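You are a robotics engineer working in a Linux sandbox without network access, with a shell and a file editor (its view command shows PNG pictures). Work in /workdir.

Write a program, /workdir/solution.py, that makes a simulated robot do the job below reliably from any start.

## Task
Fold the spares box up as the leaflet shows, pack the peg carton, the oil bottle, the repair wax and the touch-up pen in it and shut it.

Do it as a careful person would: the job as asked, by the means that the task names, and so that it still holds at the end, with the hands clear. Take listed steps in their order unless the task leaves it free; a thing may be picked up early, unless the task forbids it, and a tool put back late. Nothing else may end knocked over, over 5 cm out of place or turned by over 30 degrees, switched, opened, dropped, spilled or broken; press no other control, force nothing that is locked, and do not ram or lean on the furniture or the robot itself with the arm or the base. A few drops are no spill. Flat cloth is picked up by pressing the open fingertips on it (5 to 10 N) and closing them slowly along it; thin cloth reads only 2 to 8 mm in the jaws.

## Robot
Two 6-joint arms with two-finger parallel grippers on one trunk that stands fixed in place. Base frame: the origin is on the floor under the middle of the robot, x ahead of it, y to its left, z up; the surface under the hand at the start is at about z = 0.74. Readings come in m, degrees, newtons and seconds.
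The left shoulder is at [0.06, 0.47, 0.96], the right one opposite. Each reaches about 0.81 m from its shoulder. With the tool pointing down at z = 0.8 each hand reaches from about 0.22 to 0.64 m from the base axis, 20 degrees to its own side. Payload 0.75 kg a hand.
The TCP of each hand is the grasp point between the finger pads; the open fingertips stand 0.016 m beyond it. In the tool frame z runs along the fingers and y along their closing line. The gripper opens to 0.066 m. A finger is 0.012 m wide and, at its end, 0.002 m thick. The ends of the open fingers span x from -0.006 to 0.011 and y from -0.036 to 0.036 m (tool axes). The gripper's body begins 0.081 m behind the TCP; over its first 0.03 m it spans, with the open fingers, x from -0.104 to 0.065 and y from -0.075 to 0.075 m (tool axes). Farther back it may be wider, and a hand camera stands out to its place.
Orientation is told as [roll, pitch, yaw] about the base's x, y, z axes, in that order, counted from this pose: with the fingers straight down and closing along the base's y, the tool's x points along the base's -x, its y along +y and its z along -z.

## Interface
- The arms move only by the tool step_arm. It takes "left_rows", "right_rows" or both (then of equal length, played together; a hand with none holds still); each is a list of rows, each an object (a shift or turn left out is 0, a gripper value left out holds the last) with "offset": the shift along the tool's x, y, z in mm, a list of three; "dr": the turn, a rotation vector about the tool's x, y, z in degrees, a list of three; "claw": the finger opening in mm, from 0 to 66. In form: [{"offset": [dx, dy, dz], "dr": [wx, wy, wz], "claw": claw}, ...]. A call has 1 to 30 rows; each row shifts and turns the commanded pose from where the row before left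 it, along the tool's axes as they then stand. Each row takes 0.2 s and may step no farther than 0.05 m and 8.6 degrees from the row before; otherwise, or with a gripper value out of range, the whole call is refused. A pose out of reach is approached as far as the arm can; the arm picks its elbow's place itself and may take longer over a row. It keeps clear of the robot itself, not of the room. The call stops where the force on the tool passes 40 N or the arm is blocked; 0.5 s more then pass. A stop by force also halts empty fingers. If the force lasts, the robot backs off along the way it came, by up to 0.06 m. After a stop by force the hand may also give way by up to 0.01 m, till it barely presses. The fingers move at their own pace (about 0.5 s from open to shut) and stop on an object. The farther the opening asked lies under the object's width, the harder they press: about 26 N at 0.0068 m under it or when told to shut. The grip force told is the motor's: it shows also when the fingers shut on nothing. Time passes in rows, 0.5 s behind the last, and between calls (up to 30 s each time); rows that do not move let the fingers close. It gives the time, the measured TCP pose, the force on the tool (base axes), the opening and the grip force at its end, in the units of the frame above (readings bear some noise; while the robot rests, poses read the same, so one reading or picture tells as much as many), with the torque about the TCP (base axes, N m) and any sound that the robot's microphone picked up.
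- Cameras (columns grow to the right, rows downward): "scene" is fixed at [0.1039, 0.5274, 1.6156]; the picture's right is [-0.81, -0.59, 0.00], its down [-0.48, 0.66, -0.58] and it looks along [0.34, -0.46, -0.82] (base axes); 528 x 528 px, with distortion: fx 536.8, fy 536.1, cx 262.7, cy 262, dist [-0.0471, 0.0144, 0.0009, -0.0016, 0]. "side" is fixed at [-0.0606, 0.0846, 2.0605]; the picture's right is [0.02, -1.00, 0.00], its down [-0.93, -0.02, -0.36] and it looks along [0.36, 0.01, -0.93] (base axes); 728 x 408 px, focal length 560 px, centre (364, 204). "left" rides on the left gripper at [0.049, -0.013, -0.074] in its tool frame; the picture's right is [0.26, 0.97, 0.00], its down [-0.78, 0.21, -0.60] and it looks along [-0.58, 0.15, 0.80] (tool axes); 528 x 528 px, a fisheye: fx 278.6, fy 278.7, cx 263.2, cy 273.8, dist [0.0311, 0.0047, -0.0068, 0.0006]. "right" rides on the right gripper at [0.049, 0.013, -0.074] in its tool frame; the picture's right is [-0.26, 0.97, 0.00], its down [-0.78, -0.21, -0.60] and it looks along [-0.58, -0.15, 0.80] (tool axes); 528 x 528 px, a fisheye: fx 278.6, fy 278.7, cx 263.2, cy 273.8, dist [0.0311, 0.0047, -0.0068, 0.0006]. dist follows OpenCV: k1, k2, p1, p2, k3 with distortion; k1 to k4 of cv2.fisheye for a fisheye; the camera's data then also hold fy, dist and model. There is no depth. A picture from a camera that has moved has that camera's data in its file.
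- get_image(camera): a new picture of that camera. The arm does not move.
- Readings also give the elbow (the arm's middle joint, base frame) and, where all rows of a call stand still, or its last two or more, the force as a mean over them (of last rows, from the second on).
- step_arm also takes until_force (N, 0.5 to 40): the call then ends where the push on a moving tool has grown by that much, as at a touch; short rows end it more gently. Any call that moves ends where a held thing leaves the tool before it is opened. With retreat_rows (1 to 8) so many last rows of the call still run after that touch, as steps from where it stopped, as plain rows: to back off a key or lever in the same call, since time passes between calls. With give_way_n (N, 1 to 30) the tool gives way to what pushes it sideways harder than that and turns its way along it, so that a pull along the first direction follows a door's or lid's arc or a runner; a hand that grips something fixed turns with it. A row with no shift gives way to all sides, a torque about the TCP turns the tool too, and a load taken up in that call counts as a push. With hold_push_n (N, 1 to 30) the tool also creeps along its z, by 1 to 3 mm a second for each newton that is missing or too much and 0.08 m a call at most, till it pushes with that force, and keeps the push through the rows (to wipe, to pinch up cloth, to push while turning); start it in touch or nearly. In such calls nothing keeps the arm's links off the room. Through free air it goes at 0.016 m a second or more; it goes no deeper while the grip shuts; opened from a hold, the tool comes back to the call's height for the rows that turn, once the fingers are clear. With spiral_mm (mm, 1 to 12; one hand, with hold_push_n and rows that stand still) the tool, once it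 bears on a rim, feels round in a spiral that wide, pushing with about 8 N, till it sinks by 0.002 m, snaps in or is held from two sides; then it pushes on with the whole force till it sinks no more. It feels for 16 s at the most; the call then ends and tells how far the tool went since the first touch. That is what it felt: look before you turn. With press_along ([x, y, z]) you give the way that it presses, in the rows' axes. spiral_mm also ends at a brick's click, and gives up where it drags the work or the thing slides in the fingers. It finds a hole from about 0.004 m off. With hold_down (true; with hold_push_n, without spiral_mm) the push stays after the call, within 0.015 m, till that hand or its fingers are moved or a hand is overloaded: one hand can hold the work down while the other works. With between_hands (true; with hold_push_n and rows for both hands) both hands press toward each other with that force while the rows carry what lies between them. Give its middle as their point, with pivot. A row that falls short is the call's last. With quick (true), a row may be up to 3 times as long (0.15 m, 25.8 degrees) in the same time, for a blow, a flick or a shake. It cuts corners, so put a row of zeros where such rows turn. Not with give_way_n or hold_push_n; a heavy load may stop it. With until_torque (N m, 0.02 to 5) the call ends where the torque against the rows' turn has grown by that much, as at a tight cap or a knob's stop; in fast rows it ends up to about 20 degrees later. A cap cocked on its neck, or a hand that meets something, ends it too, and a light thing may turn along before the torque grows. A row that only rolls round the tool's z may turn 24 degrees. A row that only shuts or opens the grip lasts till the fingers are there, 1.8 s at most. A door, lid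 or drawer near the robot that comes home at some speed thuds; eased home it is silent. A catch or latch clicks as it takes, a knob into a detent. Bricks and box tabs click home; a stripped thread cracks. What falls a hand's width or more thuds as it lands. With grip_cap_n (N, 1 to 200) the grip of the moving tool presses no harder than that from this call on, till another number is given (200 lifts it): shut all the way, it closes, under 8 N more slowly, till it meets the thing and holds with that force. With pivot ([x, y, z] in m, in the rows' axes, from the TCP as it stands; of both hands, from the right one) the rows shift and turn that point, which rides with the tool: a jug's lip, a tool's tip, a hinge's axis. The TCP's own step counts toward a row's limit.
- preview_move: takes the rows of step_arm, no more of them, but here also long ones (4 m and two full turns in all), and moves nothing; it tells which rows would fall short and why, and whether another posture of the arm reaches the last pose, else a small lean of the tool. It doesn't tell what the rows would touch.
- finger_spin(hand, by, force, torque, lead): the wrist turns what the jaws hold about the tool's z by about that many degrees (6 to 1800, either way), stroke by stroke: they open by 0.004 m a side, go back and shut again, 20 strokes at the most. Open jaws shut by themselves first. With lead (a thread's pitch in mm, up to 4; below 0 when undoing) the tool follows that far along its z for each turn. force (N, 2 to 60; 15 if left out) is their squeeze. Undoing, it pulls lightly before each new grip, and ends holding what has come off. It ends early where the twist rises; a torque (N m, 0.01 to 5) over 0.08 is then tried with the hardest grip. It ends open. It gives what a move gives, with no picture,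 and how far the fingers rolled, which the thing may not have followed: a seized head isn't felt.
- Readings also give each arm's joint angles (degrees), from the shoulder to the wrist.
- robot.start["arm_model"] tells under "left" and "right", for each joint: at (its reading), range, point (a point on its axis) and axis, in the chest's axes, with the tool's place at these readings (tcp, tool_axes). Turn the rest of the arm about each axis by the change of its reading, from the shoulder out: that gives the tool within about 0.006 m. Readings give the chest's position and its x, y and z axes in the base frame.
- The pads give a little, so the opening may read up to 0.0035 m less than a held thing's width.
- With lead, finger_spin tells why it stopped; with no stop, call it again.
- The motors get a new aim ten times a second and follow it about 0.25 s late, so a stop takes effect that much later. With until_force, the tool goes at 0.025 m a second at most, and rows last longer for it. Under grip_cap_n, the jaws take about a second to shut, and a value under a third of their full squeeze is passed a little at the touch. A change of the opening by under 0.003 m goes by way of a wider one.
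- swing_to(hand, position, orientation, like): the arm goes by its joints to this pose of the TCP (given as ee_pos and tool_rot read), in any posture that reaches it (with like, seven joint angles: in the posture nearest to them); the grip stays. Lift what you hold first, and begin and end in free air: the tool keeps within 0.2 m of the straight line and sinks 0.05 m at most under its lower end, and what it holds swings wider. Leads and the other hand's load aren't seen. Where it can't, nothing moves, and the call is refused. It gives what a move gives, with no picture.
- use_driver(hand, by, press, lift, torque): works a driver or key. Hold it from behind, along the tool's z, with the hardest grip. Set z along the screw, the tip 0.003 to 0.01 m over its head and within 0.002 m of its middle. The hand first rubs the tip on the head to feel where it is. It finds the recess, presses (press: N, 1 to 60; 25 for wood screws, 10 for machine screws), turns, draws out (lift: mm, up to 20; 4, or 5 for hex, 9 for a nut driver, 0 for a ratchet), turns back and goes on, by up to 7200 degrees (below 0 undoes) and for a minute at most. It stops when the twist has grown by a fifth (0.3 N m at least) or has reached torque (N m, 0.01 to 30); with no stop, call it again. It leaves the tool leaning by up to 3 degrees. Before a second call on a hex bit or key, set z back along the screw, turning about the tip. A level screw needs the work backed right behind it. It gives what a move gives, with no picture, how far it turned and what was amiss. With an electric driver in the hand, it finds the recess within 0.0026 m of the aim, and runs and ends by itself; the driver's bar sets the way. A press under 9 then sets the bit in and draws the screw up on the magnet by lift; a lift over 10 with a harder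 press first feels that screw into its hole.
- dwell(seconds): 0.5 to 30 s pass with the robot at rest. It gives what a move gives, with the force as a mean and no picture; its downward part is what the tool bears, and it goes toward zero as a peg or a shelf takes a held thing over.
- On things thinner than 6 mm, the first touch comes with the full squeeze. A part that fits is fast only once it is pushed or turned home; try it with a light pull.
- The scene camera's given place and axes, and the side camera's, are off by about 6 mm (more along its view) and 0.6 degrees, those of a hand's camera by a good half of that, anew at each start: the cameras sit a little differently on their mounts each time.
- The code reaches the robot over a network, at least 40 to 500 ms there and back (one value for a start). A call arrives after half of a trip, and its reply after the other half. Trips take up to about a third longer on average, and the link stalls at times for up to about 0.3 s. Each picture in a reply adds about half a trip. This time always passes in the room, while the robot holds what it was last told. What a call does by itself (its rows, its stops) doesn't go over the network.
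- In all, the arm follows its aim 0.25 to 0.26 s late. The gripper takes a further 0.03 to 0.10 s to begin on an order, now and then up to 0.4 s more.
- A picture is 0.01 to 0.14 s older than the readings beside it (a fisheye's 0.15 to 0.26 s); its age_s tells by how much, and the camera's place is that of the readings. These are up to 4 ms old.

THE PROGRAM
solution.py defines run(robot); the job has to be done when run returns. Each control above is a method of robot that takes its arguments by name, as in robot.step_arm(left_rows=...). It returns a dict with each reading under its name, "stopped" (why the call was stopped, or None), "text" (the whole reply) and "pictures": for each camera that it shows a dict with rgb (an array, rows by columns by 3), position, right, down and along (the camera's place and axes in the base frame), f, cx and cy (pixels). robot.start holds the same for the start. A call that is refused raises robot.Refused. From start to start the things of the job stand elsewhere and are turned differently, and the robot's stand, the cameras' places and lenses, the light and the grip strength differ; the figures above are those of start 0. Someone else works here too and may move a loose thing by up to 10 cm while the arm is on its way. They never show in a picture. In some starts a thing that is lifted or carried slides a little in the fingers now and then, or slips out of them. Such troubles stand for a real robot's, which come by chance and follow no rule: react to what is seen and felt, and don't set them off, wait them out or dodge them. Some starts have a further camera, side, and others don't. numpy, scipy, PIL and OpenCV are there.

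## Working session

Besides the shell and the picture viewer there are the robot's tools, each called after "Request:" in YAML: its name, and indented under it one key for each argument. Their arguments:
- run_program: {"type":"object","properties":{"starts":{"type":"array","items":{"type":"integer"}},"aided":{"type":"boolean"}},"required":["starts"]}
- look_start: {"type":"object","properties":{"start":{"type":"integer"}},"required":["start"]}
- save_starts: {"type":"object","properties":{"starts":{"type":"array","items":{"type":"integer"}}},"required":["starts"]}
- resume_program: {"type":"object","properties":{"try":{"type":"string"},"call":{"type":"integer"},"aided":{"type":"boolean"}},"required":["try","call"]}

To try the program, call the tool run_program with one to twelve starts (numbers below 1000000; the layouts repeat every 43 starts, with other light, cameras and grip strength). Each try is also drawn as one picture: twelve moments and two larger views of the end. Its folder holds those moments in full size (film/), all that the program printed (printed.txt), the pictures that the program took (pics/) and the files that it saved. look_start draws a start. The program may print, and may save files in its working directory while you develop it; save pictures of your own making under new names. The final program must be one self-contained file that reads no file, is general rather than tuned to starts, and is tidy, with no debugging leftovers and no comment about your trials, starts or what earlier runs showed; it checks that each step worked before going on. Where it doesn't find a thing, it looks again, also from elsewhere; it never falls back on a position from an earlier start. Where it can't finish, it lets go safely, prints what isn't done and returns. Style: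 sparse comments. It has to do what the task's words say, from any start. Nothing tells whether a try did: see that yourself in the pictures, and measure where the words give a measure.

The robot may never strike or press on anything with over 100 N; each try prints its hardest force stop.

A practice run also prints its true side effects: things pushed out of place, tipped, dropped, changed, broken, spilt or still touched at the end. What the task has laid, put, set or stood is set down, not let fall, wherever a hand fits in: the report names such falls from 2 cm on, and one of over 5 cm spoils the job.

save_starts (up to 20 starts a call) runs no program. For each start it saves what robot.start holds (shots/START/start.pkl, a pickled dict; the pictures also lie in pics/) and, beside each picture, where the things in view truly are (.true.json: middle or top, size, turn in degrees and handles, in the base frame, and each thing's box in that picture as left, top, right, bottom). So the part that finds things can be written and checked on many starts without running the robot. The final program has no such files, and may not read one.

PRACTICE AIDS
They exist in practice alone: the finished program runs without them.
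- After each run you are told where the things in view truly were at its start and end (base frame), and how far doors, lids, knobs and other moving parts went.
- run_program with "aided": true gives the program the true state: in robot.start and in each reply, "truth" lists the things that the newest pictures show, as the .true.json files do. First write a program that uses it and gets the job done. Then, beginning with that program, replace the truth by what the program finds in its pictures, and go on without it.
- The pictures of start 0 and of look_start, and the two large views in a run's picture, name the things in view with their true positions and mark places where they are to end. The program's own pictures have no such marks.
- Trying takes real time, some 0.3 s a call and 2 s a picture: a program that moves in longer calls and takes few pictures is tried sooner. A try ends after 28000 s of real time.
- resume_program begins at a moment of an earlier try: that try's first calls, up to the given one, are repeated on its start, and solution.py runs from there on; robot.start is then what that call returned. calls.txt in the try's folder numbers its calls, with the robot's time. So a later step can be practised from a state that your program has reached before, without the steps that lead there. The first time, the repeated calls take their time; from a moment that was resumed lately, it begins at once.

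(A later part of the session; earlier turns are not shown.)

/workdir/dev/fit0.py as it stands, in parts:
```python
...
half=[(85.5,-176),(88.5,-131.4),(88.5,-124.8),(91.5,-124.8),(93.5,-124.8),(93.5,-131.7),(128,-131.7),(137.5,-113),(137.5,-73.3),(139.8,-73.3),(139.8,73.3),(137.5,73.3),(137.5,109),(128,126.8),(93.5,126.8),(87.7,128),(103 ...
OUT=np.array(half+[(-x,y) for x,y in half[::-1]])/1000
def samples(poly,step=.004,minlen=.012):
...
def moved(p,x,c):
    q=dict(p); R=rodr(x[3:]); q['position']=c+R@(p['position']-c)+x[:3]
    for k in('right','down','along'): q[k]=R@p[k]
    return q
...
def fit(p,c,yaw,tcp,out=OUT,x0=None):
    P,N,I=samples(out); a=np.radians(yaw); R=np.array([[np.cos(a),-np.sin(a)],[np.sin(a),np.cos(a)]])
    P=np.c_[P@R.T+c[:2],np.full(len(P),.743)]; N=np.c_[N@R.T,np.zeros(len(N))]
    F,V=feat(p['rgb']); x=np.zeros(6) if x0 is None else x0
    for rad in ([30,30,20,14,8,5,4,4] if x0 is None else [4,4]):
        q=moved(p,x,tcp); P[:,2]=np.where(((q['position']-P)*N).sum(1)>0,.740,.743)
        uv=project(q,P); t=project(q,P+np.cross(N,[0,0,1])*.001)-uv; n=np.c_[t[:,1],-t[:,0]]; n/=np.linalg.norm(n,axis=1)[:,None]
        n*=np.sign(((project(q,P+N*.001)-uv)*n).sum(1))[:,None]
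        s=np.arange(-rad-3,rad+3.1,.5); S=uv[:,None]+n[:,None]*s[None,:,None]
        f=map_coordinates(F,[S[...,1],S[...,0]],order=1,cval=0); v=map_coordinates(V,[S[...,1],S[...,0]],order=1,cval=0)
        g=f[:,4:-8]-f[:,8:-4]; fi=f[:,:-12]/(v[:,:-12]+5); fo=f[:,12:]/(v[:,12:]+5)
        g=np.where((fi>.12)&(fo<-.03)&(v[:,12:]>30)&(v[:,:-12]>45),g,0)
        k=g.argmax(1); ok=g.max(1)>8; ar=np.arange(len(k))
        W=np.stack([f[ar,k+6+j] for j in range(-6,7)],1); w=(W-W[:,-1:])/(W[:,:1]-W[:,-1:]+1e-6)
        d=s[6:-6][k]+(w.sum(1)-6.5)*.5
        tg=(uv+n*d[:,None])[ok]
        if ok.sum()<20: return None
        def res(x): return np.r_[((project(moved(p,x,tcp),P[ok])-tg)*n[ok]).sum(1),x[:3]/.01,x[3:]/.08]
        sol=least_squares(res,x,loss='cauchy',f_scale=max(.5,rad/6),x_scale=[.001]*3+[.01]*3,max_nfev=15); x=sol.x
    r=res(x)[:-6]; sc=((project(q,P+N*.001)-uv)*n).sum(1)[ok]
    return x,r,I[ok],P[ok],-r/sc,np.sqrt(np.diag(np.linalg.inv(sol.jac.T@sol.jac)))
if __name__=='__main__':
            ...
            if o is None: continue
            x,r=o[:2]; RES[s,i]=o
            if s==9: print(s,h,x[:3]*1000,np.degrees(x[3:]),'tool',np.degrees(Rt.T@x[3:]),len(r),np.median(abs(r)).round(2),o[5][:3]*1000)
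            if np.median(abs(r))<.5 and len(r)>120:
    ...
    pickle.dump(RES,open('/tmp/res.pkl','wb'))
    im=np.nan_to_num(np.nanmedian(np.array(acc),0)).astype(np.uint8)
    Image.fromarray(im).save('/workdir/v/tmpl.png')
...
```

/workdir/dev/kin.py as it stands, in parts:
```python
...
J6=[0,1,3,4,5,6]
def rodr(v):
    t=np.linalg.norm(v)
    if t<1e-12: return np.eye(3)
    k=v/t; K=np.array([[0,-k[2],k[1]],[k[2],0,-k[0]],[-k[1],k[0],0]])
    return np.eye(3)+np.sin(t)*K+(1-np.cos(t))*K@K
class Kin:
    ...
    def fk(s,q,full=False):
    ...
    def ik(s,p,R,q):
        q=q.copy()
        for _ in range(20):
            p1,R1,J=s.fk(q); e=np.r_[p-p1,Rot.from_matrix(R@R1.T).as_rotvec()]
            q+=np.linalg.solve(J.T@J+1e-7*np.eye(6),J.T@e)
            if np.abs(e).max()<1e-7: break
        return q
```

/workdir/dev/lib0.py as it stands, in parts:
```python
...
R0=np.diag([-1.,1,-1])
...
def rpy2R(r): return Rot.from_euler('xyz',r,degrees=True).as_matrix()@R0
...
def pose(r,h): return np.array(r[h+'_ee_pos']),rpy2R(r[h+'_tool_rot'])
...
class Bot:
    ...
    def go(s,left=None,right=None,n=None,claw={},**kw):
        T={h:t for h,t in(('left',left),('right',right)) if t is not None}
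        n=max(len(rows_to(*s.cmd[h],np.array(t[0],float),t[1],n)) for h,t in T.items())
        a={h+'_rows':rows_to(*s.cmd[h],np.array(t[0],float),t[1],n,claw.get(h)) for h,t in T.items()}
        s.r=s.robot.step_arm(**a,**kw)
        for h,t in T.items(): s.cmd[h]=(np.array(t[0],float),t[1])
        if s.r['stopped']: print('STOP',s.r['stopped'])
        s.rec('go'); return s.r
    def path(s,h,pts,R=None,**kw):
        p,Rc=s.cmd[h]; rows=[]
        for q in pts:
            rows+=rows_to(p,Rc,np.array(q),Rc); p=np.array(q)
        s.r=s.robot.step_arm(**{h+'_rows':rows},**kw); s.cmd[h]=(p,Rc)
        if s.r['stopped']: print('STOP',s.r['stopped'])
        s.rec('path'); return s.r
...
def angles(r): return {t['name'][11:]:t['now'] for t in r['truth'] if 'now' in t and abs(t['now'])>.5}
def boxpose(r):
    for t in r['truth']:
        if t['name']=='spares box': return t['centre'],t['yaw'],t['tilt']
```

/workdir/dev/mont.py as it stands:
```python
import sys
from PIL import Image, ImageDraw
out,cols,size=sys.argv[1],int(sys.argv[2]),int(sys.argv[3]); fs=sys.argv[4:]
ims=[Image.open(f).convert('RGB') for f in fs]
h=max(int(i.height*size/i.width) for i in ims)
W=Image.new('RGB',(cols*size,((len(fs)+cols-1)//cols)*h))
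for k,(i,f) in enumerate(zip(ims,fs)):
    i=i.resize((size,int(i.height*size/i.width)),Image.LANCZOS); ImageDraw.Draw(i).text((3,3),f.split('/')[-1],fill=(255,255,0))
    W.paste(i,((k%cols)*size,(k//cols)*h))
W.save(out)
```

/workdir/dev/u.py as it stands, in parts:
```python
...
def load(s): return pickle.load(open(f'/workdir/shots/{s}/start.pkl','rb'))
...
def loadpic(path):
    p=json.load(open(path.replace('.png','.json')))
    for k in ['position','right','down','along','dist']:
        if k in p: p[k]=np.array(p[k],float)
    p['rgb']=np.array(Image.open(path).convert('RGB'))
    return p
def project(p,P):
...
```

View /workdir/v/a.png

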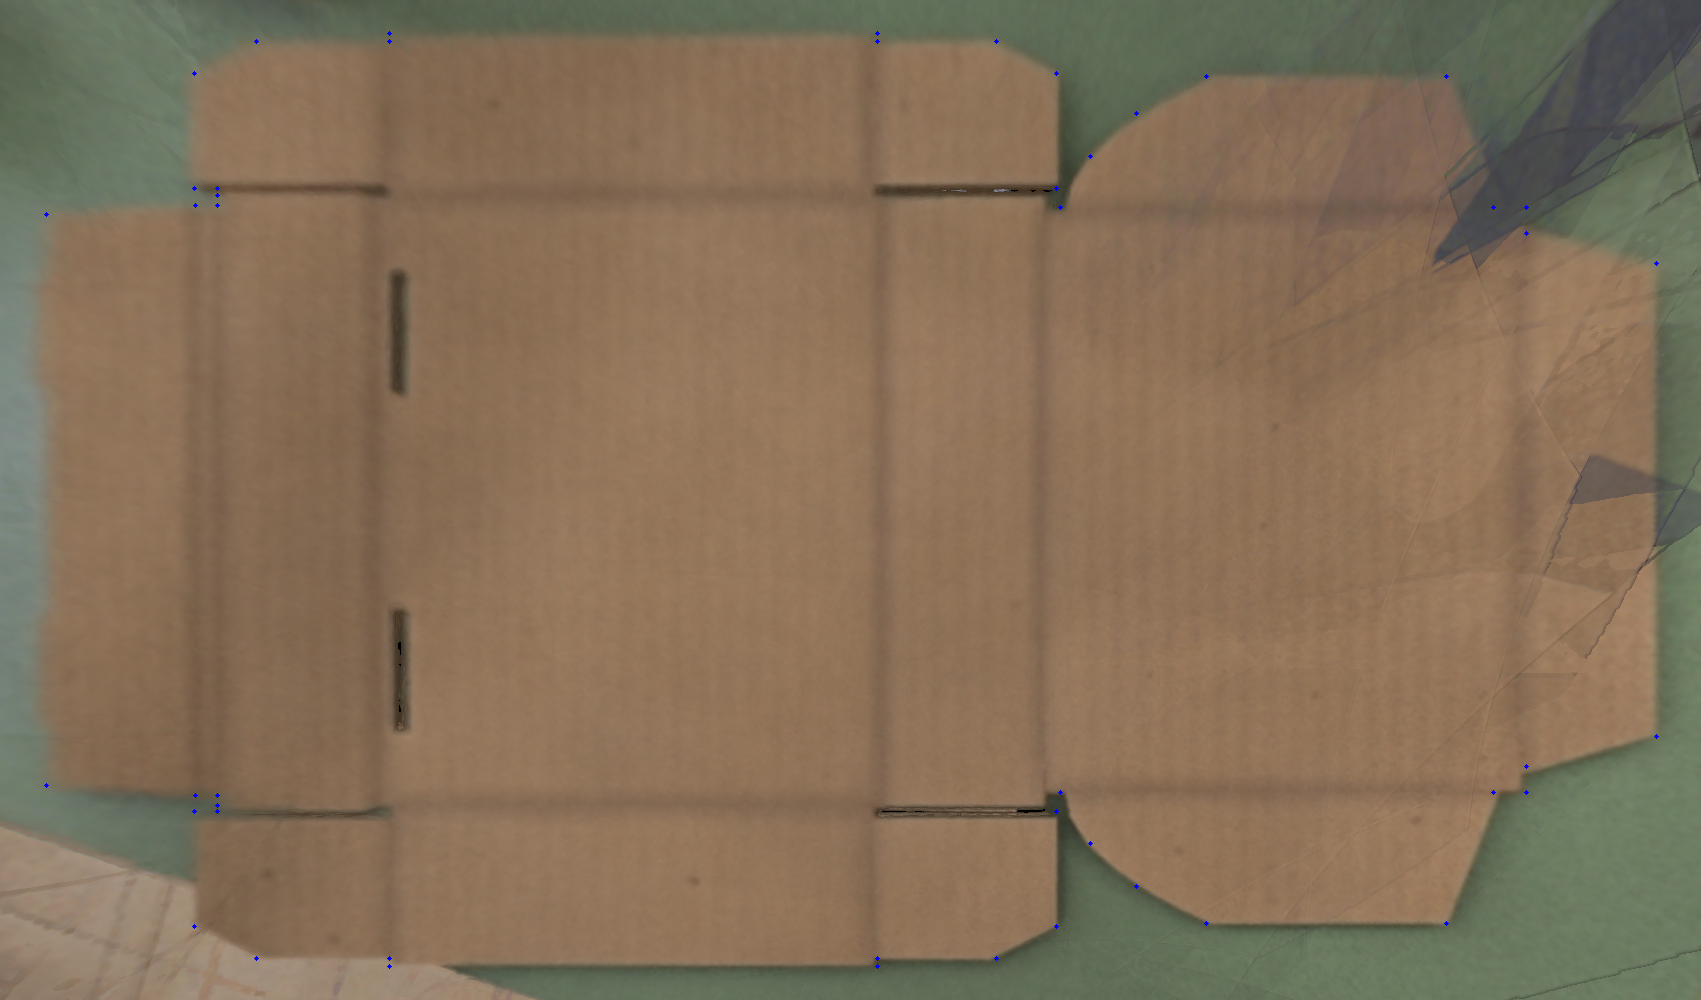

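```bash
cd /workdir/dev && python3 - <<'E'
import re
s=open('fit0.py').read()
s=re.sub(r"half=\[.*\]\n","half=[(0,-175.8),(31,-175.8),(35,-178.6),(65,-178.6),(69,-175.8),(85.8,-175.8),(88.8,-131.4),(88.8,-124.8),(92.5,-124.8),(94.5,-124.8),(94.5,-131.7),(127.5,-131.7),(137.6,-112.5),(137.6,-73.3),(139.8,-73.3),(139.8,73.3),(137.6,73.3),(137.6,109),(128,127.2),(94.5,127.2),(87.7,130),(96,132),(104,138),(116,151),(127.2,172),(127.2,245),(87.7,259.5),(87.7,267),(82,267),(71,307)]\n",s,1)
s=s.replace("[(-x,y) for x,y in half[::-1]]","[(-x,y) for x,y in half[:0:-1]]").replace("if s==9: print","if 0: print").replace("RES[s,i]=o","RES[s,i]=o; continue").replace("    im=np.nan_to","    raise SystemExit\n    im=np.nan_to")
s=s.replace("np.sqrt(np.diag(np.linalg.inv(sol.jac.T@sol.jac)))","sol.jac[:-6].T@sol.jac[:-6]")
open('fit0.py','w').write(s)
E
python3 fit0.py; cat > /tmp/b.py <<'E'
import sys; sys.path.insert(0,'/workdir/dev')
from fit0 import *
np.set_printoptions(precision=1)
RES=pickle.load(open('/tmp/res.pkl','rb'))
D={}
for o in RES.values():
    if np.median(abs(o[1]))<.5:
        for i,d in zip(o[2],o[4]): D.setdefault(i,[]).append(d)
print({int(i):round(float(np.median(D[i])),1) for i in sorted(D)})
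def gtorque(P,A,p):
    ms=[(1,.8,(P[1]+P[2])/2+(P[2]-P[1])*.2),(2,.75,(P[2]+P[4])/2),(4,.9,P[4]+(p-P[4])*.5)]
    return np.array([sum(m*np.cross(c-P[j],[0,0,-9.81])@A[j] for k,m,c in ms if k>=j or (k==4 and j==5)) for j in range(6)])
for s in [0,9,11,16]:
  st=load(s); L=pickle.load(open(f'/workdir/runs/003_start{s}/log.pkl','rb'))
  for h in ['right','left']:
    K=Kin(st,h); obs=[]
    for (s2,i),o in RES.items():
        e=L[i] if s2==s else None
        if e and e['cam']==h and np.median(abs(o[1]))<.5 and len(o[1])>100:
            q=K.ik(*pose(e['r'],h),np.radians(np.array(e['r'][h+'_joint angles'])[J6]))
            p,R,J,P,A=K.fk(q,True)
            C=np.linalg.inv(o[5])+np.diag([.0003**2]*3+[.001**2]*3)
            obs.append((q,p,R,gtorque(P,A,p),o[0],np.linalg.cholesky(np.linalg.inv(C)).T))
    def err(th):
        out=[]
        for q,p,R,g,x,W in obs:
            dq=th[:6].copy(); dq[1:5]+=th[15:19]*g[1:5]
            p1,R1,_=K.fk(q+dq); R1=rodr(th[19:22])@R1; p1=p1+R1@th[6:9]+th[12:15]; R1=R1@rodr(th[9:12])
            out.append(np.r_[p1-p-x[:3],Rot.from_matrix(R1@(rodr(x[3:])@R).T).as_rotvec()])
        return np.array(out)
    for name,sig in [('j',[.1]*6+[.004]*3+[.006]*3+[.0005]*3+[1e-6]*4+[1e-6,1e-6,.005]),('j+c',[.1]*6+[.004]*3+[.006]*3+[.05]*3+[1e-6]*4+[1e-6,1e-6,.005]),('j+c+g',[.1]*6+[.004]*3+[.006]*3+[.05]*3+[.02]*4+[1e-6,1e-6,.005])]:
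        sig=np.array(sig)
        sol=least_squares(lambda t:np.r_[np.concatenate([o[5]@e for o,e in zip(obs,err(t*sig))]),t],np.zeros(22),loss='soft_l1')
        th=sol.x*sig; E=err(th)
        print(s,h,len(obs),name,round(sol.cost),np.median(abs(E[:,:3]),0)*1000,np.degrees(np.median(abs(E[:,3:]),0)),'j',np.degrees(th[:6]),'m',th[6:9]*1000,'c',th[12:15]*1000,'g',np.degrees(th[15:19])*10)
E
python3 /tmp/b.py
```

```text
{0: 0.2, 2: 0.2, 4: -0.0, 5: -0.0, 10: 0.1, 11: 0.0, 12: 0.0, 14: -0.1, 16: 0.2, 17: -0.3, 18: 0.1, 22: -0.1, 23: -0.5, 24: 0.1, 25: 0.0, 28: 0.0, 29: -0.1, 30: 0.2, 33: 0.2, 34: 0.1, 35: -0.5, 36: -0.0, 40: 0.2, 41: -0.1, 42: 0.2, 44: -0.1, 46: 0.0, 47: 0.1, 48: 0.3, 53: -0.1, 54: 0.2, 56: 0.4, 58: 0.1}
0 right 15 j 39 [0.8 1.4 0.2] [0.1 0.2 0.1] j [ 0.2  0.2 -0.3 -0.2 -0.   1. ] m [-1.   2.7  3.1] c [0.1 0.5 0.2] g [ 0.  0. -0. -0.]
0 right 15 j+c 37 [0.8 1.4 0.2] [0.1 0.2 0.1] j [ 0.1  0.3 -0.3 -0.2 -0.1  1. ] m [-0.8  2.6  3.2] c [-0.6  1.3  1.4] g [ 0.  0. -0. -0.]
0 right 15 j+c+g 37 [0.9 1.2 0.2] [0.1 0.2 0.1] j [ 0.1  0.1 -0.4 -0.2 -0.   1. ] m [-0.9  2.6  2.3] c [-0.4  1.5 -0.3] g [ 0.1  0.5 -2.2 -2.2]
0 left 13 j 59 [1.2 1.3 0.7] [0.1 0.3 0.1] j [-0.9 -0.4  0.3  2.7 -0.2 -1.4] m [ 6.2  3.8 -0.2] c [-0.5  0.4 -0.3] g [-0.  0.  0. -0.]
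0 left 13 j+c 55 [1.3 1.4 0.6] [0.1 0.3 0.1] j [-1.1 -0.6  0.1  2.7 -0.1 -1.4] m [ 5.8  3.6 -0.6] c [-3.3 -0.6 -2.8] g [-0.  0.  0. -0.]
0 left 13 j+c+g 55 [1.2 1.5 0.6] [0.1 0.3 0.1] j [-1.1 -0.5 -0.   2.7 -0.  -1.5] m [ 5.8  3.5 -1.5] c [-3.  -0.8 -3.6] g [-0.1  0.4  0.1 -2.4]
9 right 15 j 245 [1.1 1.1 0.5] [0.1 0.2 0.1] j [-1.7 -0.5  0.3  4.8  0.5  2.7] m [-3.  -0.7  5.4] c [ 0.  -0.5 -0.3] g [ 0.  0. -0. -0.]
9 right 15 j+c 243 [1.1 1.2 0.6] [0.1 0.2 0.1] j [-1.5 -0.8  0.5  4.8  0.5  2.7] m [-3.2 -0.6  5. ] c [ 1.2 -1.6 -2.3] g [ 0.  0. -0. -0.]
9 right 15 j+c+g 239 [1.2 1.3 0.6] [0.1 0.3 0.1] j [-1.4 -1.9  0.9  4.8  0.6  2.7] m [-3.2 -0.8  3.1] c [ 3.7 -0.6 -6.2] g [ 0.7  0.3 -1.6 -3.2]
9 left 16 j 76 [0.9 2.3 0.5] [0.1 0.1 0.1] j [-0.5 -0.2 -0.   2.4 -0.7  2. ] m [ 2.4 -1.4 -0.6] c [-0.4  0.7 -0.2] g [-0. -0. -0. -0.]
9 left 16 j+c 74 [0.8 2.1 0.5] [0.1 0.1 0.1] j [-0.6 -0.1 -0.1  2.4 -0.7  2. ] m [ 2.2 -1.5 -0.5] c [-1.   1.  -0.3] g [-0. -0. -0. -0.]
9 left 16 j+c+g 73 [0.9 2.  0.4] [0.1 0.1 0.1] j [-0.6  0.9 -1.2  2.4 -0.7  2.1] m [ 2.2 -1.6 -1.1] c [-1.5  1.7  1. ] g [-0.6  1.7 -1.8 -1.4]
11 right 15 j 46 [0.8 0.6 0.5] [0.1 0.2 0. ] j [-0.6  0.2 -0.5  1.2  1.8 -3. ] m [1.8 2.1 0.6] c [ 1.4  0.2 -0.2] g [-0.  0. -0.  0.]
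11 right 15 j+c 40 [0.8 0.6 0.5] [0.1 0.2 0. ] j [-0.4 -0.2 -0.1  1.2  1.9 -3. ] m [ 2.   2.2 -0.1] c [ 4.7  0.  -2.3] g [ 0.  0. -0. -0.]
11 right 15 j+c+g 37 [0.9 0.8 0.6] [0.1 0.2 0. ] j [-0.3 -1.1 -0.1  1.2  1.8 -3. ] m [ 1.8  2.  -1.2] c [ 6.5  1.2 -5.1] g [ 0.5  1.8 -1.5 -2.8]
11 left 14 j 218 [1.3 0.9 0.5] [0.1 0.2 0.1] j [-1.  -0.1  0.3  3.1 -0.5 -0.4] m [-6.1  0.7 -2.1] c [-0.2  2.7 -0.1] g [-0.  0. -0.  0.]
11 left 14 j+c 211 [1.2 0.7 0.7] [0.1 0.2 0.1] j [-0.7 -0.1  0.3  3.1 -0.6 -0.4] m [-6.2  0.9 -0.8] c [2.1 5.6 1.2] g [-0. -0. -0.  0.]
11 left 14 j+c+g 206 [1.1 0.7 0.6] [0.1 0.2 0.1] j [-0.9 -1.2  1.3  3.  -0.6 -0.1] m [-6.1  0.6  0. ] c [ 0.7  4.4 -2.1] g [ 0.6 -1.8 -1.6  6. ]
16 right 15 j 40 [0.8 0.5 0.4] [0.1 0.2 0.1] j [ 0.   0.2 -0.4  1.   0.1  2. ] m [ 0.1  3.8 -0.5] c [-0.3 -0.6 -0.2] g [ 0.  0.  0. -0.]
16 right 15 j+c 38 [0.8 0.6 0.3] [0.1 0.2 0.1] j [ 0.   0.3 -0.6  1.   0.2  2.1] m [-0.1  3.8 -0.5] c [-1.2 -1.2 -0.3] g [ 0. -0. -0. -0.]
16 right 15 j+c+g 37 [1.  0.4 0.3] [0.1 0.2 0.1] j [ 0.1 -0.3 -0.3  1.   0.2  2.1] m [-0.2  3.8 -1.2] c [-0.1 -0.6 -2.2] g [ 0.4 -0.1 -1.2 -1.5]
16 left 12 j 58 [1.4 1.4 0.7] [0.1 0.3 0.1] j [-2.3 -0.1 -0.1  5.   1.5 -0.3] m [-2.1 -2.7  4.2] c [ 0.2 -0.4 -0.3] g [-0. -0.  0.  0.]
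16 left 12 j+c 50 [1.4 1.4 0.6] [0.1 0.3 0.1] j [-2.2 -0.5  0.1  5.   1.9 -0.5] m [-1.9 -2.9 -0.2] c [ 2.7 -2.1 -7.8] g [-0.  0.  0. -0.]
16 left 12 j+c+g 48 [1.5 1.  0.6] [0.1 0.4 0.1] j [-2.3  0.6 -0.9  5.   1.8 -0.5] m [-1.6 -2.7  0.5] c [ 0.9 -1.8 -4.1] g [-0.7  1.5 -0.2 -2.1]<stdin>:3: DeprecationWarning: 'count' is passed as positional argument
```

```bash
cd /workdir
cat > dev/lib1.py <<'E'
TIP=np.array([.0025,0,.016])
def unit(v): v=np.array(v,float); return v/np.linalg.norm(v)
def frame(z,y):
    z=unit(z); y=np.array(y,float); y=unit(y-z*(y@z)); return np.c_[np.cross(y,z),y,z]
def Rx(a): return rodr(np.radians([a,0,0]))
def Ry(a): return rodr(np.radians([0,a,0]))
def Rz(a): return rodr(np.radians([0,0,a]))
FR=np.radians([.2,.65,.5,.3,.3,.3]); SAG=np.radians([0,.2,.15,0,0,0])
class Rig:
    def __init__(s,robot,off,model=None):
        s.robot=robot; s.r=robot.start; s.log=[]; H=('left','right')
        s.K={h:Kin(model or s.r,h) for h in H}; s.off={h:np.radians(off[h]) for h in H}
        s.cmd={h:pose(s.r,h) for h in H}; s.qd={h:s.q(h)+s.off[h] for h in H}; s.dir={h:np.zeros(6) for h in H}
        s.qc={h:s.q(h) for h in H}; s.claw={h:66 for h in H}; s.F={h:np.zeros(3) for h in H}
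    def q(s,h): return s.K[h].ik(*pose(s.r,h),np.radians(np.array(s.r[h+'_joint angles'])[J6]))
    def true(s,h):
        p,R,_=s.K[h].fk(s.q(h)+s.off[h]); return p+R@TIP,R
    def want(s,h):
        p,R,_=s.K[h].fk(s.qd[h]); return p+R@TIP,R
    def rows(s,h,ways,step):
        rows=[]
        for w in ways:
            p0,Ra=s.want(h); p1=w.get('p',p0); R1=w.get('R',Ra); rv=Rot.from_matrix(Ra.T@R1).as_rotvec(); F0=s.F[h]; F1=np.array(w.get('F',[0,0,0]),float); c0=s.claw[h]; c1=w.get('c',c0)
            n=max(w.get('n',1),int(np.ceil(np.linalg.norm(p1-p0)/w.get('step',step))),int(np.ceil(np.degrees(np.linalg.norm(rv))/6.5)))
            for i in range(1,n+1):
                R=Ra@rodr(rv*i/n); p=p0+(p1-p0)*i/n-R@TIP
                q=s.K[h].ik(p,R,s.qd[h]); pp,_,J=s.K[h].fk(q)
                assert np.linalg.norm(pp-p)<1e-4 and q[2]>np.radians(8),(h,p,np.degrees(q))
                s.dir[h]=np.clip(s.dir[h]+(q-s.qd[h])/np.radians(.25),-1,1); s.qd[h]=q
                qc=q-s.off[h]+FR*s.dir[h]-SAG; s.qc[h]=qc
                pc,Rc,_=s.K[h].fk(qc); pc=pc+(F0+(F1-F0)*i/n)*.001; pa,Rb=s.cmd[h]
                rows.append({'offset':(Rb.T@(pc-pa)*1000).tolist(),'dr':np.degrees(Rot.from_matrix(Rb.T@Rc).as_rotvec()).tolist(),'claw':float(c1)}); s.cmd[h]=(pc,Rc)
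            s.F[h]=F1; s.claw[h]=c1
        return rows
    def move(s,left=None,right=None,step=.03,**kw):
        a={h+'_rows':s.rows(h,w,step) for h,w in(('left',left),('right',right)) if w}
        n=max(map(len,a.values()))
        for v in a.values(): v+=[{'offset':[0,0,0]}]*(n-len(v))
        for i in range(0,n,30):
            s.r=s.robot.step_arm(**{k:v[i:i+30] for k,v in a.items()},**kw)
            for k,v in s.r.items():
                if (k not in s.robot.start and 'allow' not in k and 'mean' not in k) or (k=='stopped' and v): print('  !!',k,v)
        s.log.append(dict(tag='go',qc=dict(s.qc),qd=dict(s.qd),r={k:v for k,v in s.r.items() if k!='pictures'}))
        return s.r
    def pic(s,c):
        g=s.robot.get_image(camera=c); s.r['truth']=g['truth']; return g
    def save(s): pickle.dump(s.log,open('log.pkl','wb'))
    def setbox(s):
        c,yaw,_=boxpose(s.r); s.c=np.array([c[0],c[1],.74]); s.B=Rz(yaw-180)
    def W(s,x,y,z): return s.c+s.B@np.array([x,y,z])/1000
    def L(s,p): return (s.B.T@(p-s.c)*1000).round(1)
    def say(s,tag):
        print(tag,'L',s.L(s.true('left')[0]),s.r['left_force'],'R',s.L(s.true('right')[0]),s.r['right_force'],boxpose(s.r),angles(s.r))
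E
cat dev/lib0.py dev/kin.py dev/lib1.py > solution.py; cat >> solution.py <<'E'
def run(robot):
    g=Rig(robot,dict(right=[0,.2,-.4,1,.1,2],left=[-2.3,-.1,-.1,5,1.5,-.3])); g.setbox(); W=g.W; B=g.B
    RL=B@Rx(-40)@Rz(-90)@R0; RR=B@Ry(-10)@Rx(25)@Rz(90)@R0
    g.move(left=[dict(p=W(0,150,200),R=RL,c=30),dict(p=W(0,55,30))],right=[dict(p=W(-115,-40,200),R=RR),dict(p=W(-115,-40,40))]); g.say('above')
    g.move(left=[dict(p=W(0,55,7))],step=.008); g.say('touch')
    for f in [5,10,20,30,20]:
        g.move(left=[dict(F=[0,0,-f],n=3),dict(F=[0,0,-f],n=3)]); g.say(f'press {f}'); print(np.degrees(g.q('left')-g.qc['left']),g.r['left_mean force'])
    g.pic('right')
    fy=RR[:,1]*np.sign(RR[:,1]@B[:,0])*.033
    def tip(x,z): return W(x,-40,z)+fy
    for z in [10,5,2,0,-2]:
        g.move(right=[dict(p=tip(-148,z))],step=.008); g.say(f'down {z}')
    for x in [-142,-139,-136,-133,-130]:
        g.move(right=[dict(p=tip(x,0))],step=.003); g.say(f'in {x}')
    g.pic('right')
    for z in [4,8,14,20]:
        g.move(right=[dict(p=tip(-130,z))],step=.003); g.say(f'up {z}')
    g.pic('right');g.pic('scene')
    def arc(a): return dict(p=tip(-91.5-38*np.cos(np.radians(a)),4+38*np.sin(np.radians(a))))
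    for a in [45,60,90,110,130,150]:
        g.move(right=[arc(b) for b in range(30,a+1,5)]); g.say(f'arc {a}')
        g.move(right=[arc(b) for b in range(a,29,-10)]); g.say(f'  back')
    g.r=robot.dwell(seconds=10); g.say('10s')
    g.pic('right');g.pic('scene');g.pic('left')
    g.save()
E
```

```text
(no output)
```

Request:
run_program:
  starts: [16]
  aided: true

```text
start 16: the program ran to its end; ended at 83 s after 41 calls; force stops 0; side effects: spares is still touched; picture: runs/004_start16/film.png
truly, at the start (base frame, m): spares box middle [0.39, -0.015, 0.741], turned 166.0 degrees; peg carton middle [0.272, 0.236, 0.753], turned 25.0 degrees; spares box inside top [0.39, -0.017, 0.743], turned 166.0 degrees; oil bottle middle [0.418, 0.223, 0.753], turned -143.0 degrees; repair wax middle [0.542, 0.26, 0.751], turned 44.0 degrees; touch-up pen middle [0.552, 0.176, 0.748], turned 179.0 degrees; screw-in leg middle [0.35, 0.325, 0.789], turned -90.0 degrees; screw-in leg middle [0.35, 0.412, 0.789], turned -90.0 degrees; screw-in leg middle [0.26, 0.325, 0.789], turned -90.0 degrees; screw-in leg middle [0.26, 0.412, 0.789], turned -90.0 degrees; orange locking pin middle [0.44, 0.365, 0.759], turned -90.0 degrees; orange locking pin middle [0.44, 0.415, 0.759], turned -90.0 degrees; orange locking pin middle [0.49, 0.365, 0.759], turned -90.0 degrees; orange locking pin middle [0.49, 0.415, 0.759], turned -90.0 degrees; spares box right back ear middle [0.254, -0.084, 0.741], turned to 0.0 degrees (shut 90.0, open 0.0); spares box right side middle [0.278, 0.013, 0.741], turned to 0.0 degrees (shut 90.0, open 0.0)
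truly, at the end (base frame, m): spares box middle [0.397, -0.026, 0.741], turned 166.0 degrees; peg carton middle [0.272, 0.236, 0.753], turned 25.0 degrees; spares box inside top [0.397, -0.028, 0.743], turned 166.0 degrees; oil bottle middle [0.418, 0.223, 0.753], turned -143.0 degrees; repair wax middle [0.542, 0.26, 0.751], turned 44.0 degrees; touch-up pen middle [0.552, 0.176, 0.748], turned 179.0 degrees; spares box front wall middle [0.422, 0.072, 0.742], turned to 0.1 degrees (shut 90.0, open 0.0); spares box wall top middle [0.428, 0.098, 0.742], turned to -0.0 degrees (shut 90.0, open 0.0); spares box right side middle [0.285, 0.002, 0.742], turned to 0.0 degrees (shut 90.0, open 0.0); spares box inner wall middle [0.435, 0.125, 0.742], turned to -0.0 degrees (shut 90.0, open 0.0); spares box right back ear middle [0.261, -0.095, 0.742], turned to 0.0 degrees (shut 90.0, open 0.0); spares box left front ear middle [0.534, 0.046, 0.742], turned to 0.0 degrees (shut 90.0, open 0.0); spares box right front ear middle [0.31, 0.101, 0.742], turned to 0.0 degrees (shut 90.0, open 0.0); spares box left side middle [0.51, -0.054, 0.742], turned to 0.1 degrees (shut 90.0, open 0.0); spares box back wall middle [0.373, -0.124, 0.741], turned to 0.0 degrees (shut 90.0, open 0.0); spares box right lid wing middle [0.247, -0.194, 0.742], turned to 0.0 degrees (shut 90.0, open 0.0)
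truly, parts that move: spares box right back ear turns from 90 (shut) to 0 (open) degrees: 0 at the start, 0 to 0 on the way, 0 at the end; spares box right side turns from 90 (shut) to 0 (open) degrees: 0 at the start, 0 to 0 on the way, 0 at the end; spares box front wall turns from 90 (shut) to 0 (open) degrees: -0 at the start, -0 to 0.1 on the way, 0.1 at the end; spares box wall top turns from 90 (shut) to 0 (open) degrees: -0 at the start, -0 to -0 on the way, -0 at the end; spares box inner wall turns from 90 (shut) to 0 (open) degrees: 0 at the start, 0 to 0 on the way, -0 at the end; spares box left front ear turns from 90 (shut) to 0 (open) degrees: -0 at the start, -0 to 0.1 on the way, 0 at the end; spares box right front ear turns from 90 (shut) to 0 (open) degrees: -0 at the start, -0 to -0 on the way, 0 at the end; spares box left side turns from 90 (shut) to 0 (open) degrees: 0 at the start, 0 to 0.1 on the way, 0.1 at the end
9.7   35.9] [-1.0, -1.7, 0.6] ([0.397, -0.026, 0.741], 166.0, 0) {}
in -136 L [12.3 46.7  6.8] [-1.3, 2.2, 19.5] R [-101.9  -39.4   36.5] [-0.4, -2.4, 0.8] ([0.397, -0.026, 0.741], 166.0, 0) {}
in -133 L [12.3 46.7  6.8] [-1.4, 2.0, 18.7] R [-98.  -39.7  36.7] [-1.4, -2.1, 1.7] ([0.397, -0.026, 0.741], 166.0, 0) {}
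in -130 L [12.3 46.7  6.9] [-1.4, 2.5, 18.3] R [-95.5 -40.2  36.4] [-1.6, -2.6, 0.6] ([0.397, -0.026, 0.741], 166.0, 0) {}
up 4 L [12.3 46.6  6.9] [-1.8, 1.0, 18.4] R [-95.7 -41.9  37.6] [-0.6, 0.0, -2.7] ([0.397, -0.026, 0.741], 166.0, 0) {}
up 8 L [12.3 46.6  6.9] [-1.6, 2.2, 18.2] R [-95.8 -41.8  41.8] [1.0, -0.6, -2.4] ([0.397, -0.026, 0.741], 166.0, 0) {}
up 14 L [12.3 46.6  6.9] [-1.2, 1.8, 18.8] R [-95.7 -40.9  47.9] [0.1, 1.2, -3.0] ([0.397, -0.026, 0.741], 166.0, 0) {}
up 20 L [12.3 46.6  6.9] [-0.7, 2.1, 18.3] R [-95.7 -41.6  54. ] [-0.2, 0.7, -2.8] ([0.397, -0.026, 0.741], 166.0, 0) {}
arc 45 L [12.3 46.6  6.9] [-1.2, 1.7, 18.0] R [-84.8 -40.9  64.5] [0.0, -0.4, -2.4] ([0.397, -0.026, 0.741], 166.0, 0) {}
  back L [12.3 46.6  6.9] [-1.4, 1.5, 18.6] R [-89.3 -37.1  64.5] [-0.2, 0.9, 1.4] ([0.397, -0.026, 0.741], 166.0, 0) {}
arc 60 L [12.3 46.6  6.9] [-1.8, 2.1, 19.2] R [-76.  -41.   70.8] [0.0, 0.5, -2.0] ([0.397, -0.026, 0.741], 166.0, 0) {}
  back L [12.4 46.5  6.9] [-1.1, 1.9, 18.7] R [-90.9 -41.   59.3] [-0.6, 0.4, 1.7] ([0.397, -0.026, 0.741], 166.0, 0) {}
arc 90 L [12.4 46.5  6.9] [-1.4, 1.9, 18.6] R [-57.7 -40.4  77.7] [-1.3, -1.1, -0.8] ([0.397, -0.026, 0.741], 166.0, 0) {}
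  back L [12.5 46.5  6.9] [-1.0, 1.9, 18.7] R [-91.9 -41.9  58.5] [0.3, 0.3, 1.5] ([0.397, -0.026, 0.741], 166.0, 0) {}
arc 110 L [12.5 46.5  6.9] [-1.8, 2.4, 17.7] R [-45.3 -41.8  75.3] [-1.5, -1.8, 0.4] ([0.397, -0.026, 0.741], 166.0, 0) {}
  back L [12.5 46.5  6.9] [-1.5, 1.9, 17.4] R [-91.3 -42.1  59. ] [-0.7, 1.0, 1.2] ([0.397, -0.026, 0.741], 166.0, 0) {}
arc 130 L [12.5 46.4  6.9] [-1.5, 2.1, 17.0] R [-34.2 -40.3  69.3] [-1.3, -2.0, 1.1] ([0.397, -0.026, 0.741], 166.0, 0) {}
  back L [12.5 46.4  6.8] [-2.3, 0.6, 18.4] R [-91.6 -41.2  58.7] [1.4, 0.9, -0.1] ([0.397, -0.026, 0.741], 166.0, 0) {}
arc 150 L [12.5 46.4  6.9] [-1.3, 1.9, 18.7] R [-25.2 -39.9  59.9] [-1.3, -1.3, 0.6] ([0.397, -0.026, 0.741], 166.0, 0) {}
  back L [12.5 46.4  6.9] [-1.4, 1.5, 18.7] R [-91.2 -41.   58.7] [0.3, 1.0, 2.3] ([0.397, -0.026, 0.741], 166.0, 0) {}
10s L [12.6 46.4  6.9] [-1.3, 1.4, 17.8] R [-91.6 -42.5  56.5] [-0.2, -0.2, -0.1] ([0.397, -0.026, 0.741], 166.0, 0) {}
```

```bash
cd /workdir && head -24 runs/004_start16/printed.txt | cut -c1-260; python3 dev/mont.py v/a.png 3 500 $(ls runs/004_start16/pics/*.png | tail -3)
```

```text
above L [ 1.3 54.8 29.4] [-2.7, 1.6, 1.3] R [-112.8  -40.    40.8] [0.6, -0.2, 2.2] ([0.39, -0.015, 0.741], 166.0, 0) {}
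touch L [ 1.9 54.8  7.3] [-2.6, 1.3, 2.6] R [-112.9  -40.4   40.5] [0.4, -0.4, 1.1] ([0.39, -0.015, 0.741], 166.0, 0) {}
press 5 L [ 3.7 53.3  6.9] [-3.0, 3.7, 6.9] R [-113.3  -40.4   40. ] [-0.6, -0.2, 2.3] ([0.391, -0.017, 0.741], 166.0, 0) {}
[-0.1635 -0.0209 -0.2064 -0.3684  0.1841  0.5125] [-3.0, 4.11, 7.43]
press 10 L [ 5.6 52.   6.9] [-4.3, 5.7, 13.6] R [-113.4  -40.7   39.6] [0.1, -0.3, 2.2] ([0.392, -0.019, 0.741], 166.0, 0) {}
[-0.2046  0.2717 -0.5736  0.211   0.1787  0.1153] [-4.6, 5.89, 13.45]
press 20 L [ 9.4 49.2  6.7] [-7.1, 10.0, 23.3] R [-113.1  -41.1   39.4] [0.0, -0.5, 0.3] ([0.395, -0.022, 0.741], 166.0, 0) {}
[-0.2244  0.7894 -1.1548  1.5186 -0.09   -0.5424] [-6.63, 8.9, 22.51]
press 30 L [12.8 46.8  6.6] [-9.2, 11.7, 30.0] R [-113.2  -41.2   39.1] [-0.4, -0.1, 0.7] ([0.397, -0.025, 0.741], 166.0, 0) {}
[-0.2491  1.243  -1.6751  2.6644 -0.3449 -1.0113] [-8.42, 11.35, 29.47]
press 20 L [12.3 46.7  6.9] [-2.0, 1.6, 19.1] R [-113.3  -41.6   38.8] [0.2, -0.2, 1.5] ([0.397, -0.026, 0.741], 166.0, 0) {}
[-0.1695  1.1589 -1.6732  2.3077 -0.3222 -0.8889] [-1.72, 2.58, 19.27]
  !! right hand out of reach, approached as far as the arm can row 2 (row 2: the arm would meet the robot's body; short by 0.006 m and 0.0 degrees)
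down 10 L [12.3 46.6  6.9] [-1.5, 1.9, 18.8] R [-113.2  -41.1   34. ] [0.2, -0.2, 0.8] ([0.397, -0.026, 0.741], 166.0, 0) {}
  !! right hand out of reach, approached as far as the arm can row 1 (row 1: the arm would meet the robot's body; short by 0.005 m and 0.0 degrees)
down 5 L [12.3 46.6  6.9] [-1.0, 1.7, 19.8] R [-113.2  -41.1   33.8] [0.0, 0.4, 1.4] ([0.397, -0.026, 0.741], 166.0, 0) {}
down 2 L [12.3 46.6  6.8] [-2.6, 2.4, 19.1] R [-113.2  -41.2   33.7] [-0.2, -0.9, 1.1] ([0.397, -0.026, 0.741], 166.0, 0) {}
down 0 L [12.3 46.6  6.8] [-1.5, 2.3, 18.5] R [-113.3  -41.4   33.5] [0.2, -0.9, 1.1] ([0.397, -0.026, 0.741], 166.0, 0) {}
down -2 L [12.3 46.6  6.8] [-1.6, 2.2, 18.4] R [-113.3  -41.4   33.3] [-0.3, 0.4, 1.1] ([0.397, -0.026, 0.741], 166.0, 0) {}
in -142 L [12.3 46.7  6.8] [-0.6, 0.9, 17.8] R [-107.8  -41.6   34.1] [0.6, -2.3, 0.0] ([0.397, -0.026, 0.741], 166.0, 0) {}
in -139 L [12.3 46.7  6.8] [-0.6, 1.2, 18.7] R [-104.7  -39.7   35.9] [-1.0, -1.7, 0.6] ([0.397, -0.026, 0.741], 166.0, 0) {}
in -136 L [12.3 46.7  6.8] [-1.3, 2.2, 19.5] R [-101.9  -39.4   36.5] [-0.4, -2.4, 0.8] ([0.397, -0.026, 0.741], 166.0, 0) {}
in -133 L [12.3 46.7  6.8] [-1.4, 2.0, 18.7] R [-98.  -39.7  36.7] [-1.4, -2.1, 1.7] ([0.397, -0.026, 0.741], 166.0, 0) {}
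in -130 L [12.3 46.7  6.9] [-1.4, 2.5, 18.3] R [-95.5 -40.2  36.4] [-1.6, -2.6, 0.6] ([0.397, -0.026, 0.741], 166.0, 0) {}
```

View /workdir/v/a.png

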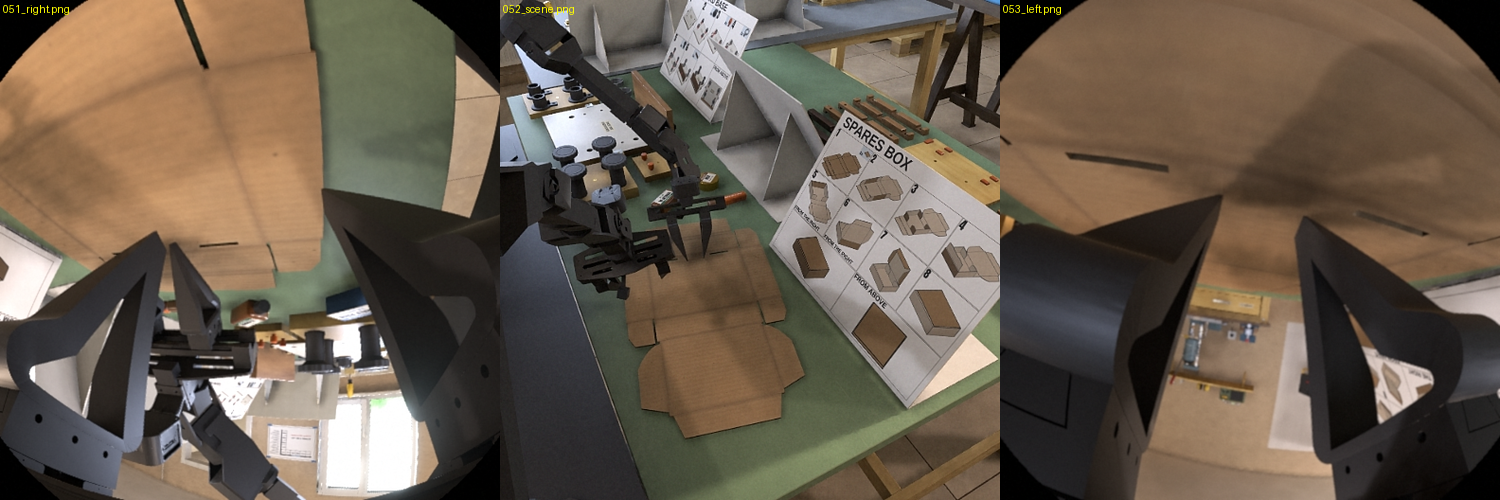

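```bash
cd /workdir && cat > /tmp/c.py <<'E'
import sys; sys.path.insert(0,'/workdir/dev')
from fit0 import *
st=load(0); off=dict(right=np.radians([0.2,0.2,-0.3,-0.2,0,1.0]),left=np.radians([-0.9,-0.4,0.3,2.7,-0.2,-1.4]))
ims=[]
for f,ql,qr,ax in [('032',[39.5,12,104.9,50.6,44.7,-81.6],[50.8,24.9,76.7,.3,78.6,50.9],0),('035',[39.6,12.1,104.8,50.6,44.7,-81.7],[50.8,25.6,76.3,-.1,79.2,-38.5],1),('037',[39.6,12.1,104.8,50.6,44.7,-81.7],[50.8,25.6,76.3,-.1,79.2,-39.2],1)]:
    p=loadpic(f'/workdir/runs/002_start0/pics/{f}_left.png'); K=Kin(st,'left'); a,A,_=K.fk(np.radians(ql)); b,B,_=K.fk(np.radians(ql)+off['left'])
    p=moved(p,np.r_[b-a+B@np.array([6.2,3.8,-.2])/1000,Rot.from_matrix(B@A.T).as_rotvec()],a)
    t,R,_=Kin(st,'right').fk(np.radians(qr)+off['right'])
    U,Z=np.meshgrid(np.arange(-140,110,.45),np.arange(-260,40,.45))
    uv=project(p,t+(U[...,None]*R[:,ax]+Z[...,None]*R[:,2])/1000).astype(np.float32)
    im=cv2.remap(p['rgb'],uv[...,0],uv[...,1],cv2.INTER_CUBIC); im=(255*(im/255)**.55).astype(np.uint8)
    for u in range(-125,110,25):
        for z in range(-250,40,25): cv2.circle(im,(int((u+140)/.45),int((z+260)/.45)),3 if u==0 or z==0 else 1,(255,0,0) if z%100 else (0,0,255),-1)
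    ims.append(im)
Image.fromarray(np.hstack(ims)).save('/workdir/v/a.png')
E
python3 /tmp/c.py
cat dev/lib0.py dev/kin.py dev/lib1.py > solution.py; cat >> solution.py <<'E'
import re
def run(robot):
    b=Bot(robot); rng=np.random.default_rng(0); out=[]
    def pv(h,poses,tag,show=True):
        p,R=b.cmd[h]; rows=[]
        for p1,R1 in poses:
            p1=np.array(p1); rows.append({'offset':(R.T@(p1-p)*1000).tolist(),'dr':np.degrees(Rot.from_matrix(R.T@R1).as_rotvec()).tolist()}); p,R=p1,R1
        t=robot.preview_move(**{h+'_rows':rows})['text']; out.append((tag,h,poses,t,dict(b.cmd),{k:v for k,v in b.r.items() if k not in('pictures','truth')}))
        if show: print(tag,t[:150])
    b.go(left=([.35,.45,1.05],rpy2R([0,0,0])),right=([.35,-.1,1.0],rpy2R([0,0,0])))
    for rpy in [[0,0,0],[0,45,0],[0,-45,0],[45,0,0],[60,0,0],[70,0,90],[45,0,90],[50,0,-90]]:
        R=(Rx(rpy[0])@Ry(rpy[1])@Rz(rpy[2])@R0); pv('right',[([.35,-.1,1.],R),([.05,-.1,1.],R),([.05,-.1,.8],R)],('down',rpy))
    for z in [.76,.80,.84,.72,.68]:
        for yaw in [0,90,180]:
            R=rpy2R([0,0,yaw*.999]); pv('right',[([.35,-.15,1.],R),([.35,-.15,z],R),([.1,-.15,z],R)],('back',z,yaw))
    for i in range(150):
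        R=Ry(rng.uniform(-40,20))@Rx(rng.uniform(-10,60))@Rz(rng.uniform(-100,170))@R0; z=rng.uniform(.75,.82); y=rng.uniform(-.3,0)
        pv('right',[([.42,-.15,.9],R),([.42,y,z],R),([.1,y,z],R)],'plat',False)
    for k in range(8):
        RL=Rx(-rng.uniform(10,55))@Ry(rng.uniform(-25,5))@Rz([-90,0,90,-45][k%4])@R0
        b.go(right=([.35,-.3,1.0],rpy2R([0,0,0]))); b.go(left=([.36,.3,1.0],rpy2R([0,0,0]))); b.go(left=([.36,.06,.88],RL)); b.r=robot.dwell(seconds=1)
        for i in range(40):
            R=Ry(rng.uniform(-30,10))@Rx(rng.uniform(-10,45))@Rz(rng.uniform(-100,170))@R0; z=rng.uniform(.83,.95); x=rng.uniform(.28,.45)
            pv('right',[([.38,-.3,.95],R),([x,-.25,z],R),([x,.1,z],R)],'hand',k==0 and i<6)
    pickle.dump(out,open('pv.pkl','wb'))
E
```

```text
(no output)
```

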